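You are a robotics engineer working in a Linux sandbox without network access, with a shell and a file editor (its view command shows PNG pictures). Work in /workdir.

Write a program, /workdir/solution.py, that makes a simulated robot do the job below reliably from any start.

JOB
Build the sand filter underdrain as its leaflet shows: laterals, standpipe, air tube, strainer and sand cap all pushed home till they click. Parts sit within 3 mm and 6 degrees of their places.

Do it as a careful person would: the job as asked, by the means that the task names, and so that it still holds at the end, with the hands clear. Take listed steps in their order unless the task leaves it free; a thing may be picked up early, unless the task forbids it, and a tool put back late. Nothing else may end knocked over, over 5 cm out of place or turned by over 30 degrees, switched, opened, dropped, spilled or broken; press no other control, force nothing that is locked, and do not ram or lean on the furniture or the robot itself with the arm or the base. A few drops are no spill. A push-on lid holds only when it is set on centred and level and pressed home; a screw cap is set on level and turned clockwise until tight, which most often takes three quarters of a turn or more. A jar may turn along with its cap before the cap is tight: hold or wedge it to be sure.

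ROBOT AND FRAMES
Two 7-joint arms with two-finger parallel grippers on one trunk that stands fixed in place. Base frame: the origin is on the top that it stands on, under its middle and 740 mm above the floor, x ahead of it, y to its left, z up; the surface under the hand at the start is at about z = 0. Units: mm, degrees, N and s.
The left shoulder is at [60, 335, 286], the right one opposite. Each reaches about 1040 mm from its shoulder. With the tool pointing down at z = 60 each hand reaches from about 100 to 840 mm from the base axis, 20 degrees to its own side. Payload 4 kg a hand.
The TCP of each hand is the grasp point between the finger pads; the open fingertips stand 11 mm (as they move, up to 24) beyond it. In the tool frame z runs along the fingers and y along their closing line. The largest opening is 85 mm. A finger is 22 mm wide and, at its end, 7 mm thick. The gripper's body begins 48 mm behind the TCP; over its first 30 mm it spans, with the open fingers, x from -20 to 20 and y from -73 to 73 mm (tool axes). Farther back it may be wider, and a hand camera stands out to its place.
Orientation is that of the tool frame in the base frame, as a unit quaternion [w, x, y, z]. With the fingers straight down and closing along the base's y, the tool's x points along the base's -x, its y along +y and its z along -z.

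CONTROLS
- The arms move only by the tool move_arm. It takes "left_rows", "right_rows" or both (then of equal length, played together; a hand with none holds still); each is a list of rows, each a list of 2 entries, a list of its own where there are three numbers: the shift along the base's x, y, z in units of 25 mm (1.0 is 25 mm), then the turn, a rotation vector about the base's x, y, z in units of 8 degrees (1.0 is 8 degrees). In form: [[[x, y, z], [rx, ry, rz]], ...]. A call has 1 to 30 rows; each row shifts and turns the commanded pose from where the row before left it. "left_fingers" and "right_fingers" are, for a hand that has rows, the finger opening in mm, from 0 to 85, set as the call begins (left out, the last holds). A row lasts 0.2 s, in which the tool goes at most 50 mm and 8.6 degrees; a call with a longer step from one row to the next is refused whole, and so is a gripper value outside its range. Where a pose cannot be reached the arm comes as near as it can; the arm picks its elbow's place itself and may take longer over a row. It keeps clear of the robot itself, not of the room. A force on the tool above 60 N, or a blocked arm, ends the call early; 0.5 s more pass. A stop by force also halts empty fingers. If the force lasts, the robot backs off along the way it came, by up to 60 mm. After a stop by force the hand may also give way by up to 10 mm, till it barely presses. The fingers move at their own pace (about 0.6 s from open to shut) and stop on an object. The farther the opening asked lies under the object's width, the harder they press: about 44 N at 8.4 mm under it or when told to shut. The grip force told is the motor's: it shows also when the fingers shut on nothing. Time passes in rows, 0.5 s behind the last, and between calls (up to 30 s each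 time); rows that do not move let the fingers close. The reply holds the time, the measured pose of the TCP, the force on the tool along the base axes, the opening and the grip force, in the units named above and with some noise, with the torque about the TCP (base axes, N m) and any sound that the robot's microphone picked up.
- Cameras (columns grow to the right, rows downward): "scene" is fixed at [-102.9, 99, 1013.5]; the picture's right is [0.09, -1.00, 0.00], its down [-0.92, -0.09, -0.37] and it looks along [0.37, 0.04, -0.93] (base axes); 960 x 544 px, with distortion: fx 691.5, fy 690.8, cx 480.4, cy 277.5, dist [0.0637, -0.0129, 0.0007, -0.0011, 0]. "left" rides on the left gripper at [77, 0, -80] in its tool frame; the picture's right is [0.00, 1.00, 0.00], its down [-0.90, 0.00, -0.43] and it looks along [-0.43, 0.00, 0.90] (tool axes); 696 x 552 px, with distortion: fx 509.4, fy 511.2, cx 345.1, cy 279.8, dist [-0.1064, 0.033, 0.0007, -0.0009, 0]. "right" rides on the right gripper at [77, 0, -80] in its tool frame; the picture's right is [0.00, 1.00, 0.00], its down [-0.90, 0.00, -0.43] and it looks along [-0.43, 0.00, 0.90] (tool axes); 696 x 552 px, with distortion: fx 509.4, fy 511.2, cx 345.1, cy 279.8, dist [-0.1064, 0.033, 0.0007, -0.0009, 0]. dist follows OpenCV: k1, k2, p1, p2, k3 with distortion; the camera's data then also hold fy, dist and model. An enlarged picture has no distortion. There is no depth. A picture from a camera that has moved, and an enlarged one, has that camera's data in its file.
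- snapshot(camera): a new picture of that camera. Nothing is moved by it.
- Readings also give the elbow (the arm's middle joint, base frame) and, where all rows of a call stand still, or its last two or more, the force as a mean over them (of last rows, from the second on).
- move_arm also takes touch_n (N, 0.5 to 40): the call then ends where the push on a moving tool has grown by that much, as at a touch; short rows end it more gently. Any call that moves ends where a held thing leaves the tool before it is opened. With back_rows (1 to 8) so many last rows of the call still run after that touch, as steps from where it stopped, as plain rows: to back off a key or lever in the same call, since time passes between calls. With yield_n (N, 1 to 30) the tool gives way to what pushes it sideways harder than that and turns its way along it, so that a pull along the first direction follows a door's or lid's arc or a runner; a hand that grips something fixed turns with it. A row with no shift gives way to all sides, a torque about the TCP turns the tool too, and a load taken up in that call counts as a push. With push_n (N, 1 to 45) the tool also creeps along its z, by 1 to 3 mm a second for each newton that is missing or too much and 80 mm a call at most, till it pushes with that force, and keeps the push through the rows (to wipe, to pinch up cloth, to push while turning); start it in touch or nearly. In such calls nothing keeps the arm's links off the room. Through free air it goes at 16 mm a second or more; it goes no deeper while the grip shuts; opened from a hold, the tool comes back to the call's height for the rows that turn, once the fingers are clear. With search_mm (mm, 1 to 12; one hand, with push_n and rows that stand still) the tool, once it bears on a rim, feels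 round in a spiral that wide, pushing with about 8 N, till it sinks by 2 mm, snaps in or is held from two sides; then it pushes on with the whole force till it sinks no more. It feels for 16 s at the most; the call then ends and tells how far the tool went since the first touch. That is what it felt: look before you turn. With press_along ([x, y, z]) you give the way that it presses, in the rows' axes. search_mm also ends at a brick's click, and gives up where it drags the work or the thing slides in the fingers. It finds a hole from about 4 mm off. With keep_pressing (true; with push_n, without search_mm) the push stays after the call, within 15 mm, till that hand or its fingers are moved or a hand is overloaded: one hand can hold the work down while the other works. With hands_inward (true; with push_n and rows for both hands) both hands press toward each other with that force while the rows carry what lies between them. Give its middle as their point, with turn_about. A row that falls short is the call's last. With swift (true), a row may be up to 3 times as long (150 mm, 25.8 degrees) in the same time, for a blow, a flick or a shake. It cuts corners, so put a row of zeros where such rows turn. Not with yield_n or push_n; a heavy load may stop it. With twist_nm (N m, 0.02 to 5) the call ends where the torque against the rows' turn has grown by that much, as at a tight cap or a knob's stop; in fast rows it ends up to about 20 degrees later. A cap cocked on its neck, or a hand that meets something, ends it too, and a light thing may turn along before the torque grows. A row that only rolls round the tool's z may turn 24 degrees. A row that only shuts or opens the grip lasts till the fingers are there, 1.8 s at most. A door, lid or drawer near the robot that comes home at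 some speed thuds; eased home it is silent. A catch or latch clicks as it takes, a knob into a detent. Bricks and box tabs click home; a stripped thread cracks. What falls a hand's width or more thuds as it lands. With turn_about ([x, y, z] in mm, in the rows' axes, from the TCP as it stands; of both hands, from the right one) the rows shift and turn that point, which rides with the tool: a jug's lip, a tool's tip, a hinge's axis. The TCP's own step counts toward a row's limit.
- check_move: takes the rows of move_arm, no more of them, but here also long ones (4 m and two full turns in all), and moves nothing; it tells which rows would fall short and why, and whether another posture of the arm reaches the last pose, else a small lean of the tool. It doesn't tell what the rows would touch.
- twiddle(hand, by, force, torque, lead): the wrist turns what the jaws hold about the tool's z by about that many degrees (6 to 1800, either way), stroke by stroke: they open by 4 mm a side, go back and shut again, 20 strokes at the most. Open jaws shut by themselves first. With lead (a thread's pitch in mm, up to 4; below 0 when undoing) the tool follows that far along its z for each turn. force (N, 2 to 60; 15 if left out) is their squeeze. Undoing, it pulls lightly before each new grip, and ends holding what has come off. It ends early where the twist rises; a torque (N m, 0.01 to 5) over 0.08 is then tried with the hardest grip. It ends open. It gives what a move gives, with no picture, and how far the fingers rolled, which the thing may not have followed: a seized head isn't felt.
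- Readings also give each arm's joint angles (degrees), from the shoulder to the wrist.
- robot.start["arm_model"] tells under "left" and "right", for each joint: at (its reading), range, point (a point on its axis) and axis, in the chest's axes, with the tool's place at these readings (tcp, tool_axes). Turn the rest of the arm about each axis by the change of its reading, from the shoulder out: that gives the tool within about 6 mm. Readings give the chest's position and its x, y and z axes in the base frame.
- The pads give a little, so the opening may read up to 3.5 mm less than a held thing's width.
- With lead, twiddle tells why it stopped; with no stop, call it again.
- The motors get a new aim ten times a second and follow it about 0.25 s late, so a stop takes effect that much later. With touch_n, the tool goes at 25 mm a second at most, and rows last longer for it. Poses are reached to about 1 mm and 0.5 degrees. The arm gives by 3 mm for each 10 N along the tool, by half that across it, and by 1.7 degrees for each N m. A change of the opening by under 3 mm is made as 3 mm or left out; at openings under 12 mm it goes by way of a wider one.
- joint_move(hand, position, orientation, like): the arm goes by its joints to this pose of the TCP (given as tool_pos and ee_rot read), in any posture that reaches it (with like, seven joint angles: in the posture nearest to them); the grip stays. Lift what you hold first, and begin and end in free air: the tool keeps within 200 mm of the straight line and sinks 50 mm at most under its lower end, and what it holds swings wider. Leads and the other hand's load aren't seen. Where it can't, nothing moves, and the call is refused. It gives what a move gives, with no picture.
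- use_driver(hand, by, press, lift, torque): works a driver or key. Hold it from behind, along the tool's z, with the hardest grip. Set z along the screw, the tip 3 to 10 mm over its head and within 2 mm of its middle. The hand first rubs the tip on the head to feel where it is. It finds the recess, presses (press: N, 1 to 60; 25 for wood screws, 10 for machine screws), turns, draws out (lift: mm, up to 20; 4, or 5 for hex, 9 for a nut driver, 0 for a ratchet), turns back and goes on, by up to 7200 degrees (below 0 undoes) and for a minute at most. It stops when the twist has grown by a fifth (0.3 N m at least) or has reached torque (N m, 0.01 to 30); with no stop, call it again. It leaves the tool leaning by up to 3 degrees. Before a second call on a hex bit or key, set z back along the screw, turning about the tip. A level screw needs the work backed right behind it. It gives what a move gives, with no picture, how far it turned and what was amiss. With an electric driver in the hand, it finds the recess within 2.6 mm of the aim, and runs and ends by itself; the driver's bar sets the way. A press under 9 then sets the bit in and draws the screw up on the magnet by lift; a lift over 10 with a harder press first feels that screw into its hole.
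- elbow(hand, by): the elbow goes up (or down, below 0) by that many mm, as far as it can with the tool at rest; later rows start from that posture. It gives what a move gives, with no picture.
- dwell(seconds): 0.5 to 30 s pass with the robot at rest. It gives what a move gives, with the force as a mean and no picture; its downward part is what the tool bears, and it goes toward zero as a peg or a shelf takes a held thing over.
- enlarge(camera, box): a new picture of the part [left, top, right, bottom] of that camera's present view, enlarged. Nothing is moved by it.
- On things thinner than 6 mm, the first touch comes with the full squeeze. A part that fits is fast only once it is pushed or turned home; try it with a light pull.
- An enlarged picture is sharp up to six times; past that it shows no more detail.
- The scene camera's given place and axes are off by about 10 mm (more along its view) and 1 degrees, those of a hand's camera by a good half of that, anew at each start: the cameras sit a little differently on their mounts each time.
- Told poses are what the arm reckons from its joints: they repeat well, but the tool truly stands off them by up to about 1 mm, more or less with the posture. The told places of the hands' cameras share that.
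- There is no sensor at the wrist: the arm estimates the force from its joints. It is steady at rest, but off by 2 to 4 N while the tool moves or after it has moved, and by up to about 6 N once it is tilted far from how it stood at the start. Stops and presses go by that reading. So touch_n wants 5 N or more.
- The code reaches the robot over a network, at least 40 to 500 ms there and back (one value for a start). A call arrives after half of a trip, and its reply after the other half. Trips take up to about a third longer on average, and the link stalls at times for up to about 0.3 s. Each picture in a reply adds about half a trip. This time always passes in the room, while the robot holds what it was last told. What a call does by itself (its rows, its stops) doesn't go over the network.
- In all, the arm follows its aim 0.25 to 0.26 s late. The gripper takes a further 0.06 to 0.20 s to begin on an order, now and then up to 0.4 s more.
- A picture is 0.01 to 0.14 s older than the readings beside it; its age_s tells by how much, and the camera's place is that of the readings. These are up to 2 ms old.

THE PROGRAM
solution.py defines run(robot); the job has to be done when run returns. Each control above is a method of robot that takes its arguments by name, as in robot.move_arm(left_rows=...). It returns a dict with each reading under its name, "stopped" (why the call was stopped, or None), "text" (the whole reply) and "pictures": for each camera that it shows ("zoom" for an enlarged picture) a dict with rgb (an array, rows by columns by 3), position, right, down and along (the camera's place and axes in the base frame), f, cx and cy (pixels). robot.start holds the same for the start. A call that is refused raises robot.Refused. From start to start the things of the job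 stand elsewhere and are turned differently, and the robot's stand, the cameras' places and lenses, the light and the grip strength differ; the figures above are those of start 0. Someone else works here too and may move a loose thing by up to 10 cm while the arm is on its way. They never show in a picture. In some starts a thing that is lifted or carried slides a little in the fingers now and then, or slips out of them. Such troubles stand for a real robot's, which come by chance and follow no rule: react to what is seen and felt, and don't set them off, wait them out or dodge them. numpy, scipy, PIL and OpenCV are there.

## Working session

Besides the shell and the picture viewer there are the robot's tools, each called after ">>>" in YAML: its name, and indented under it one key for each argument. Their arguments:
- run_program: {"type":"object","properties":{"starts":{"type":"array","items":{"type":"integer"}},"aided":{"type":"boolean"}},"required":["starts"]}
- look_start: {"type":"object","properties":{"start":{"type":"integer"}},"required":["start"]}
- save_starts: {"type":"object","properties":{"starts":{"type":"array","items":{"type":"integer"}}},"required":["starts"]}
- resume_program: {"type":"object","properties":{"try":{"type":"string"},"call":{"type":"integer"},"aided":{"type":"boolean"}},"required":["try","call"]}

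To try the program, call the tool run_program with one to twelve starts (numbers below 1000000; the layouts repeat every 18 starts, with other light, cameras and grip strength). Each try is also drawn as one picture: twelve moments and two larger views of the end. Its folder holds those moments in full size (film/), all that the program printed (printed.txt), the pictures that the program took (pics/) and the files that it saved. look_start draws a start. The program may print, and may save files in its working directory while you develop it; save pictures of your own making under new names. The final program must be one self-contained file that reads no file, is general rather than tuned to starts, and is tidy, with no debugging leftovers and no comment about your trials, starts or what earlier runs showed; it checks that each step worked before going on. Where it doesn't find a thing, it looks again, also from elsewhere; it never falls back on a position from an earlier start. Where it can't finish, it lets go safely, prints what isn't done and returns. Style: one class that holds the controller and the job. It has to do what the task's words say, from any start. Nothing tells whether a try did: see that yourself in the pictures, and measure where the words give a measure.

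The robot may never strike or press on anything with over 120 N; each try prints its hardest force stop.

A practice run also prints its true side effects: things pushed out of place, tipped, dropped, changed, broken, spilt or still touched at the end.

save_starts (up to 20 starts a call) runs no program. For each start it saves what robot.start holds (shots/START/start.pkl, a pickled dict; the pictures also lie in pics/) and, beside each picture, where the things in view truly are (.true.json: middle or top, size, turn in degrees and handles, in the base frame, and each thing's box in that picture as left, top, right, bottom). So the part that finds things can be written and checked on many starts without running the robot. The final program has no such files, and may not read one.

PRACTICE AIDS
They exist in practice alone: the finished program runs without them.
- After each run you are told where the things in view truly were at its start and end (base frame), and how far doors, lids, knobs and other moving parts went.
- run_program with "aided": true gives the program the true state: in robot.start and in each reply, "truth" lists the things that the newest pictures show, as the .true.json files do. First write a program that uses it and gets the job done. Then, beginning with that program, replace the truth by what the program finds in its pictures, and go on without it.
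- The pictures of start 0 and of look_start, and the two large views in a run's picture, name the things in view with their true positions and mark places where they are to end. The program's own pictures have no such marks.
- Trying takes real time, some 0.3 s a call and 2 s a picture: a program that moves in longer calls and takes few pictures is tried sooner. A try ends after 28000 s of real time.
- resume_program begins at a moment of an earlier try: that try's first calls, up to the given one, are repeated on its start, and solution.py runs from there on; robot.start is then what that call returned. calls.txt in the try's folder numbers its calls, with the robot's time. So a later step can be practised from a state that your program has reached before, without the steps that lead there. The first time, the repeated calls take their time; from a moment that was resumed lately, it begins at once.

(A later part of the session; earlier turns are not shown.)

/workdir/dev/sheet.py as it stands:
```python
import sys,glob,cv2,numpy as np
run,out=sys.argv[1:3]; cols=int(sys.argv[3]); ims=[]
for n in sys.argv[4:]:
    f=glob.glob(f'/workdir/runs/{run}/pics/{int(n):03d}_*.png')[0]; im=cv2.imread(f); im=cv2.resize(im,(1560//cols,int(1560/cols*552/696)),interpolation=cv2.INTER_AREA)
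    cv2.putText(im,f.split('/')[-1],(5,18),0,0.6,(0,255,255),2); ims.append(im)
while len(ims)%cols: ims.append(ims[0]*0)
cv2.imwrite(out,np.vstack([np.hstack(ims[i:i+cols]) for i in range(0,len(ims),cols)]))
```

View /tmp/ends.png

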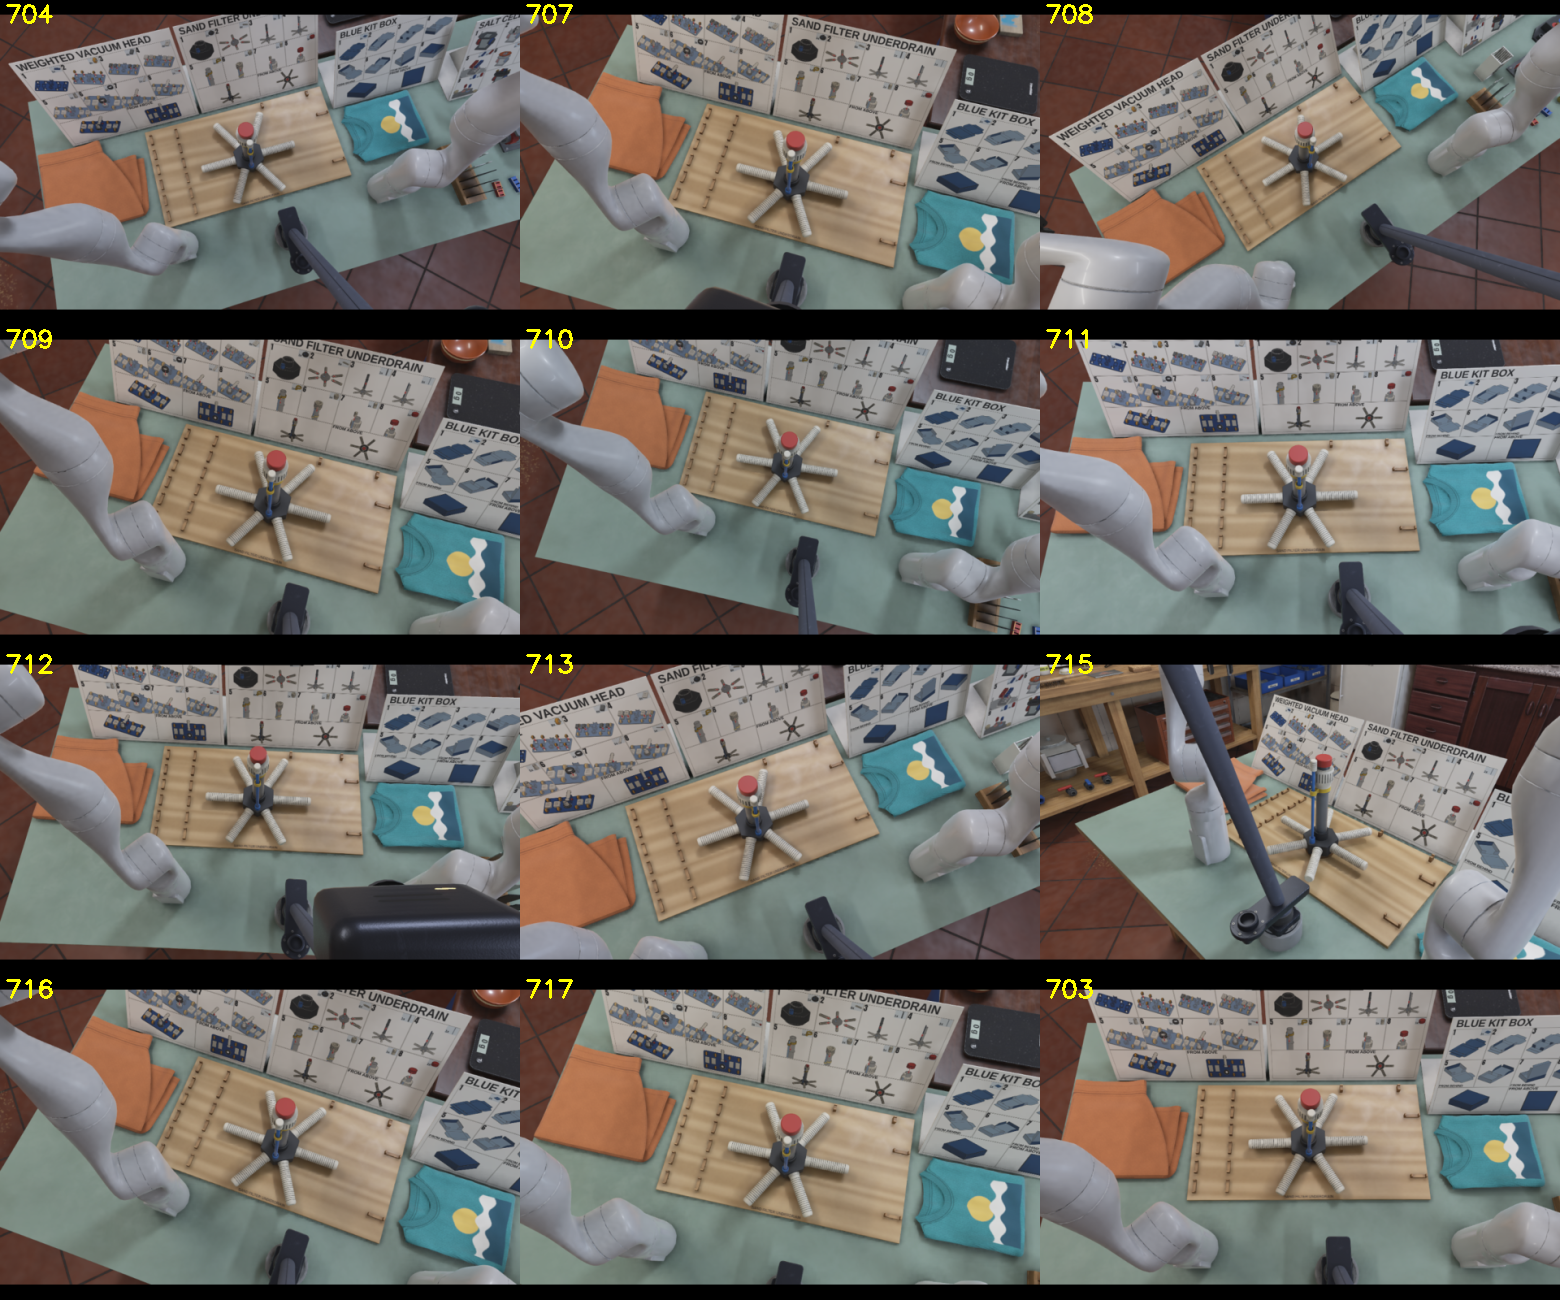

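View /workdir/runs/044_start708/film.png

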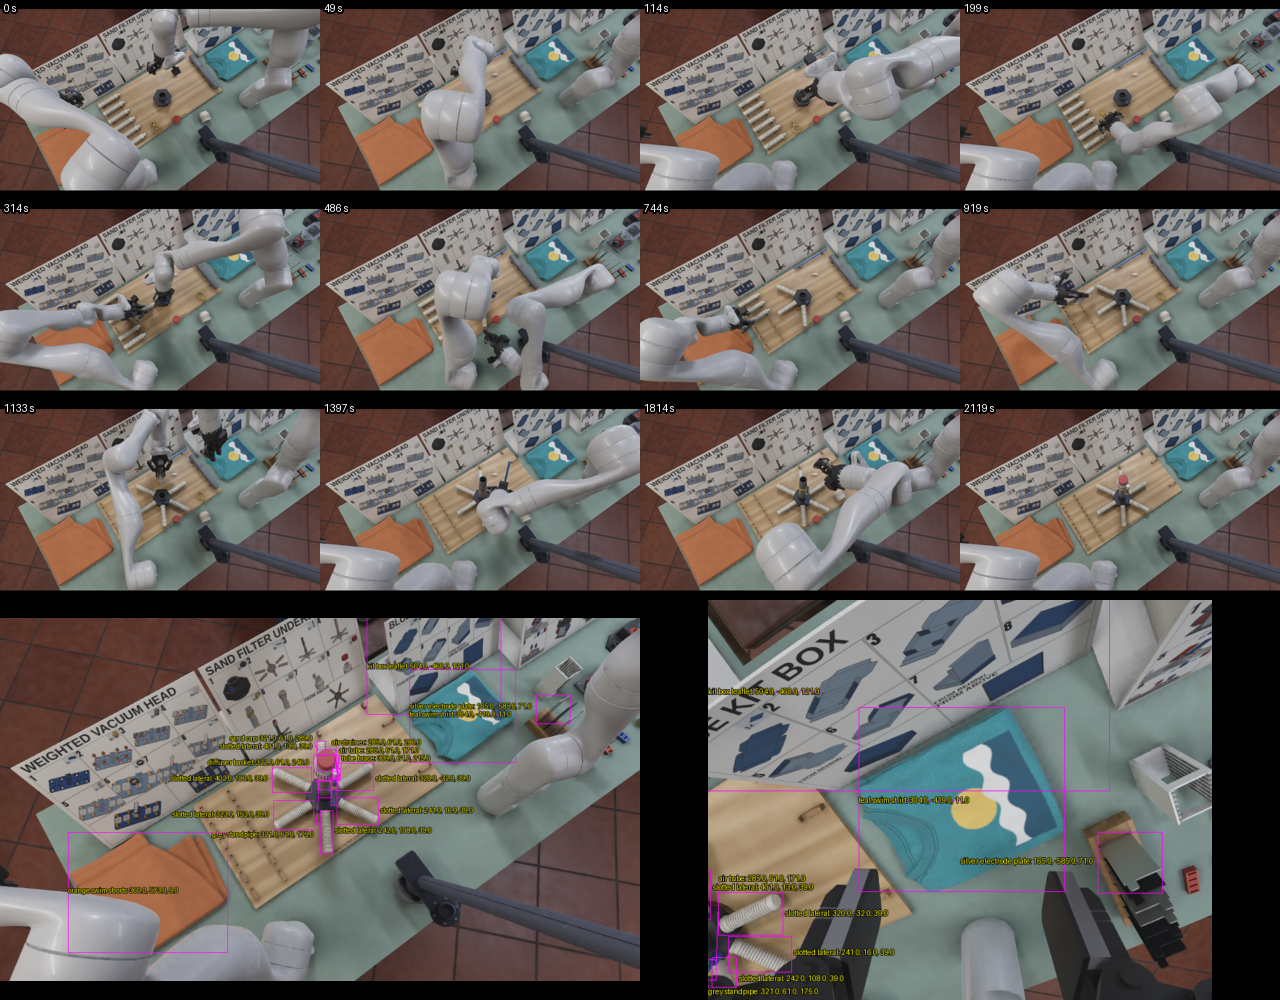

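```bash
cd /workdir; cat > dev/m044.py <<'E'
import numpy as np
# run: brace(x,y,z,turn), basket, 6 laterals (x,y,z,turn), pipe, tube, strainer, cap
D={
704:[(260,60,215,-89),(272,60,246),[(192,106,39,-120),(272,152,39,0),(352,105,39,-60),(192,13,39,-60),(352,13,39,-120),(272,-33,39,-180)],(272,59,175),(236,59,171),(236,59,290),(272,59,289)],
707:[(260,60,215,-89),(272,60,246),[(192,106,39,-120),(271,152,39,0),(352,107,39,120),(272,-32,39,-180),(352,14,39,-120),(192,13,39,-60)],(272,60,175),(236,60,171),(236,60,290),(272,60,289)],
708:[(309,61,215,-90),(322,61,246),[(242,108,39,59),(402,106,39,119),(323,153,39,-1),(241,16,39,-61),(320,-32,39,179),(401,13,39,59)],(321,61,175),(285,61,171),(285,61,290),(321,61,289)],
709:[(259,111,215,-91),(271,112,246),[(272,204,39,0),(271,19,39,180),(351,157,39,120),(351,65,39,-120),(191,65,39,-60),(191,158,39,60)],(271,111,175),(235,111,171),(235,111,290),(271,111,289)],
710:[(263,107,215,-86),(275,109,246),[(352,159,39,123),(269,200,39,4),(358,67,39,-116),(281,16,39,3),(192,149,39,64),(198,57,39,124)],(275,108,175),(239,106,171),(239,106,290),(275,108,289)],
711:[(249,115,215,-89),(262,115,246),[(260,207,39,1),(262,22,39,-179),(340,162,39,121),(342,70,39,-119),(180,160,39,61),(181,68,39,-59)],(261,115,175),(225,114,171),(225,114,290),(261,115,289)],
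712:[(310,110,215,-89),(321,110,246),[(402,156,39,120),(321,17,39,180),(322,202,39,0),(241,64,39,-60),(401,63,39,-120),(242,156,39,-120)],(322,110,175),(286,110,171),(286,110,290),(322,110,289)],
713:[(310,61,215,-90),(322,60,246),[(241,15,39,-61),(402,105,39,119),(323,153,39,-1),(320,-32,39,179),(401,13,39,-121),(242,107,39,59)],(322,60,175),(286,61,171),(286,61,290),(322,60,289)],
715:[(259,109,215,-91),(270,109,246),[(273,202,39,-1),(269,17,39,179),(352,154,39,119),(350,62,39,-121),(190,65,39,-61),(192,157,39,59)],(271,109,175),(235,110,171),(235,110,290),(271,109,289)],
716:[(260,110,215,-91),(271,110,246),[(272,203,39,0),(271,18,39,0),(352,156,39,120),(351,64,39,-120),(191,64,39,-60),(192,157,39,60)],(272,110,175),(236,110,171),(236,110,290),(272,110,289)],
717:[(308,60,215,-91),(320,61,246),[(241,13,39,-60),(400,107,39,121),(319,152,39,1),(321,-33,39,-179),(401,14,39,-119),(240,105,39,61)],(320,60,175),(284,59,171),(284,59,290),(320,60,289)],
703:[(309,62,215,-88),(320,62,246),[(318,155,39,2),(400,111,39,122),(240,106,39,62),(242,14,39,-58),(324,-30,39,-178),(402,19,39,-118)],(321,62,175),(285,61,171),(285,61,290),(321,62,289)]}
for r,(br,ba,L,pi,tu,st,ca) in D.items():
    L=np.array(L,float); c=L[:,:2].mean(0); a=np.degrees(np.arctan2(*(L[:,:2]-c).T[::-1])); yaw=((a-30+30)%60-30).mean()
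    u=np.array([np.cos(np.radians(yaw)),np.sin(np.radians(yaw))]); rad=np.hypot(*(L[:,:2]-c).T)
    e=[np.linalg.norm(np.array(p[:3])-(*(c-k*u),z)) for p,k,z in((br,12,215),(ba,0,246),(pi,0,175),(tu,36,171),(st,36,290),(ca,0,289))]
    print(r,f'yaw {yaw:.1f} lateral r {rad.min():.1f}-{rad.max():.1f} worst other {max(e):.1f} mm, brace turn off {br[3]+90-yaw:.1f} deg')
E
python3 dev/m044.py; ls runs/044_start717/pics | wc -l; ls runs/044_start717/pics | grep png | tr '\n' ' ' | cut -c1-3000
```

```text
704 yaw -0.1 lateral r 92.1-92.7 worst other 0.7 mm, brace turn off 1.1 deg
707 yaw 0.3 lateral r 92.0-92.9 worst other 0.2 mm, brace turn off 0.7 deg
708 yaw -0.9 lateral r 92.1-92.7 worst other 0.6 mm, brace turn off 0.9 deg
709 yaw -0.2 lateral r 92.0-92.8 worst other 0.7 mm, brace turn off -0.8 deg
710 yaw 3.7 lateral r 92.2-92.6 worst other 1.0 mm, brace turn off 0.3 deg
711 yaw 0.7 lateral r 92.2-92.8 worst other 1.2 mm, brace turn off 0.3 deg
712 yaw -0.3 lateral r 92.0-92.9 worst other 0.6 mm, brace turn off 1.3 deg
713 yaw -0.8 lateral r 92.1-92.8 worst other 0.8 mm, brace turn off 0.8 deg
715 yaw -1.2 lateral r 92.2-92.5 worst other 1.1 mm, brace turn off 0.2 deg
716 yaw -0.3 lateral r 92.0-92.9 worst other 0.7 mm, brace turn off -0.7 deg
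717 yaw 0.6 lateral r 92.0-92.7 worst other 1.4 mm, brace turn off -1.6 deg
703 yaw 1.7 lateral r 91.9-92.7 worst other 1.1 mm, brace turn off 0.3 deg
224
000_left.png 000_right.png 000_scene.png 011_left.png 015_left.png 021_left.png 026_left.png 029_left.png 045_right.png 050_right.png 053_right.png 058_right.png 063_right.png 064_zoom.png 065_zoom.png 067_zoom.png 068_zoom.png 069_zoom.png 070_zoom.png 071_zoom.png 072_zoom.png 073_zoom.png 074_zoom.png 076_zoom.png 077_zoom.png 084_right.png 085_zoom.png 098_right.png 1010_left.png 1016_left.png 1017_zoom.png 1028_left.png 1033_left.png 109_right.png 123_left.png 124_zoom.png 160_left.png 165_left.png 197_left.png 198_zoom.png 199_zoom.png 200_zoom.png 201_zoom.png 202_zoom.png 210_left.png 211_zoom.png 247_left.png 252_left.png 285_left.png 286_zoom.png 288_zoom.png 297_left.png 298_zoom.png 333_left.png 338_left.png 370_left.png 371_zoom.png 372_zoom.png 373_zoom.png 374_zoom.png 381_left.png 382_zoom.png 423_left.png 428_left.png 461_left.png 462_zoom.png 472_left.png 473_zoom.png 508_left.png 513_left.png 548_left.png 560_right.png 561_zoom.png 573_right.png 578_right.png 599_right.png 624_right.png 655_right.png 661_right.png 662_zoom.png 675_right.png 680_right.png 709_right.png 723_left.png 724_zoom.png 738_left.png 743_left.png 765_left.png 778_right.png 779_zoom.png 794_right.png 795_zoom.png 802_right.png 803_zoom.png 815_right.png 820_right.png 863_right.png 864_zoom.png 871_right.png 878_right.png 879_zoom.png 890_right.png 895_right.png 932_right.png 946_left.png 947_zoom.png 956_left.png 966_left.png 973_left.png 974_zoom.png 985_left.png 990_left.png 
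```

```bash
cd /workdir; for r in 703 708 709; do echo == $r; ls runs/044_start$r/pics | grep png | sort -n | sed 's/.png//; s/_left/L/; s/_right/R/; s/_zoom/z/' | tr '\n' ' '; echo; done; python3 dev/sheet.py 044_start717 /tmp/a.png 4 723 724 738 743 765 778 779 794 795 802 803 815
```

```text
== 703
000L 000R 000_scene 012L 017L 022L 026L 042R 047R 051R 056R 061R 062z 064z 065z 066z 067z 068z 069z 071z 072z 073z 074z 075z 082R 083z 098R 099z 114L 115z 126L 138L 139z 140z 141z 143z 150L 151z 161L 171L 172z 173z 174z 176z 190R 191z 200R 209R 221L 222z 239L 240z 241z 242z 243z 254R 255z 266R 271R 293R 320R 353R 364L 365z 399L 404L 435L 436z 437z 444L 445z 478L 483L 520L 521z 522z 529L 530z 575L 580L 614L 622L 623z 659L 664L 700L 710L 711z 726L 727z 733L 734z 767L 772L 805L 818R 819z 831R 836R 866R 874R 875z 890R 895R 920R 929R 930z 941R 947R 985R 986z 992R 1005L 1006z 1016L 1021L 1054L 1061L 1062z 1074L 1079L 1091L 1103L 1122L 1136R 1137z 1148R 1152R 
== 708
000L 000R 000_scene 011L 016L 022L 026L 042R 047R 051R 057R 062R 063z 064z 065z 067z 068z 069z 070z 071z 073z 074z 075z 076z 084R 085z 102R 103z 112R 113z 127R 137R 150L 151z 183L 189L 222L 223z 233R 234z 245R 250R 273R 299R 332R 344L 345z 386L 391L 429L 430z 438L 439z 476L 481L 516L 517z 525L 526z 563L 568L 602L 611L 612z 627L 628z 634L 635z 669L 674L 709L 722R 723z 736R 741R 770R 778R 779z 795R 800R 813R 836R 849L 850z 861L 866L 909L 910z 916L 922L 923z 936L 945L 957R 958z 976R 977z 989L 990z 1003L 1014L 1026R 1027z 1039R 1043R 1079R 1090L 1091z 1103L 1108L 1128L 1141R 1142z 1153R 1158R 
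== 709
000L 000R 000_scene 011L 016L 021L 026L 040R 045R 049R 054R 059R 060z 061z 063z 064z 065z 066z 067z 068z 069z 071z 072z 073z 080R 081z 094R 105R 111R 112z 124R 134R 140R 141z 157R 158z 164R 165z 175R 184R 196L 197z 233L 238L 273L 274z 282L 283z 318L 323L 358L 359z 367L 368z 402L 407L 439L 440z 441z 451L 452z 490L 495L 528L 535L 536z 574L 579L 610L 638L 668L 680R 681z 693R 698R 720R 764L 796L 809R 810z 822R 827R 860R 868R 869z 883R 888R 902R 927R 941L 942z 951L 961L 962z 969L 970z 981L 986L 1029L 1030z 1036L 1048R 1049z 1060R 1064R 1099R 1108R 1109z 1122R 1127R 1147R 1153R 1154z 1164R 1170R 
```

View /tmp/a.png

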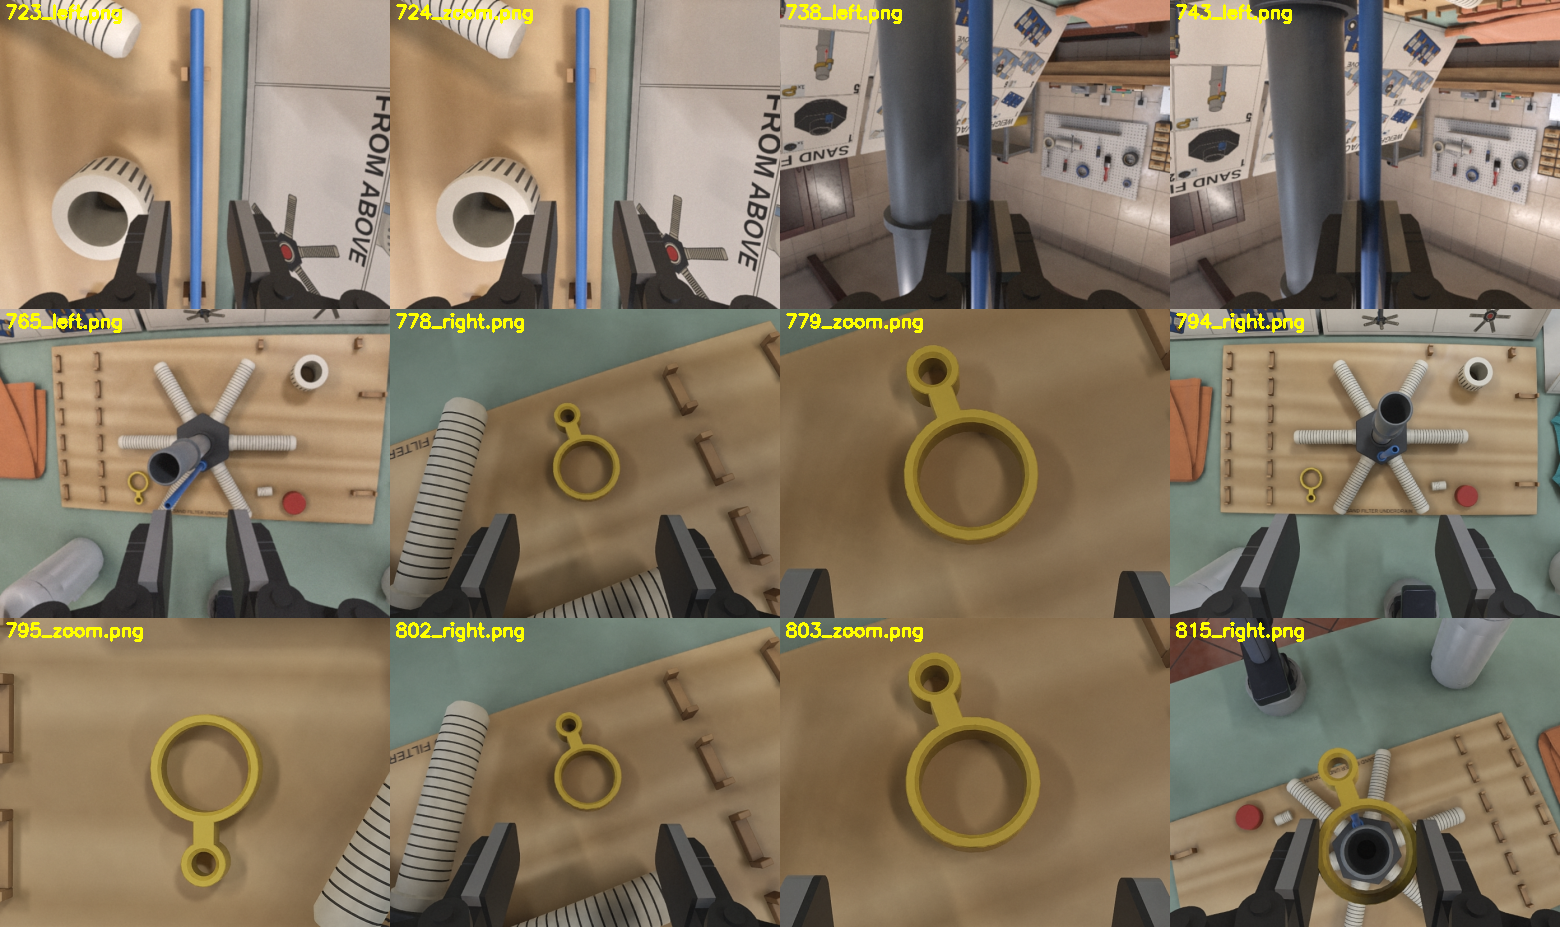

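```bash
cd /workdir; python3 dev/sheet.py 044_start703 /tmp/a.png 5 61 82 98 114 126 138 150 161 171 190 200 209 221 239 254 700 710 726 733 767 1061 1074 1091 1103 1122; python3 dev/sheet.py 044_start708 /tmp/b.png 5 62 84 102 112 127 137 602 611 627 634 669 836 849 861 866 909 916 922 936 945 957 976 989 1003 1014
```

```text
(no output)
```

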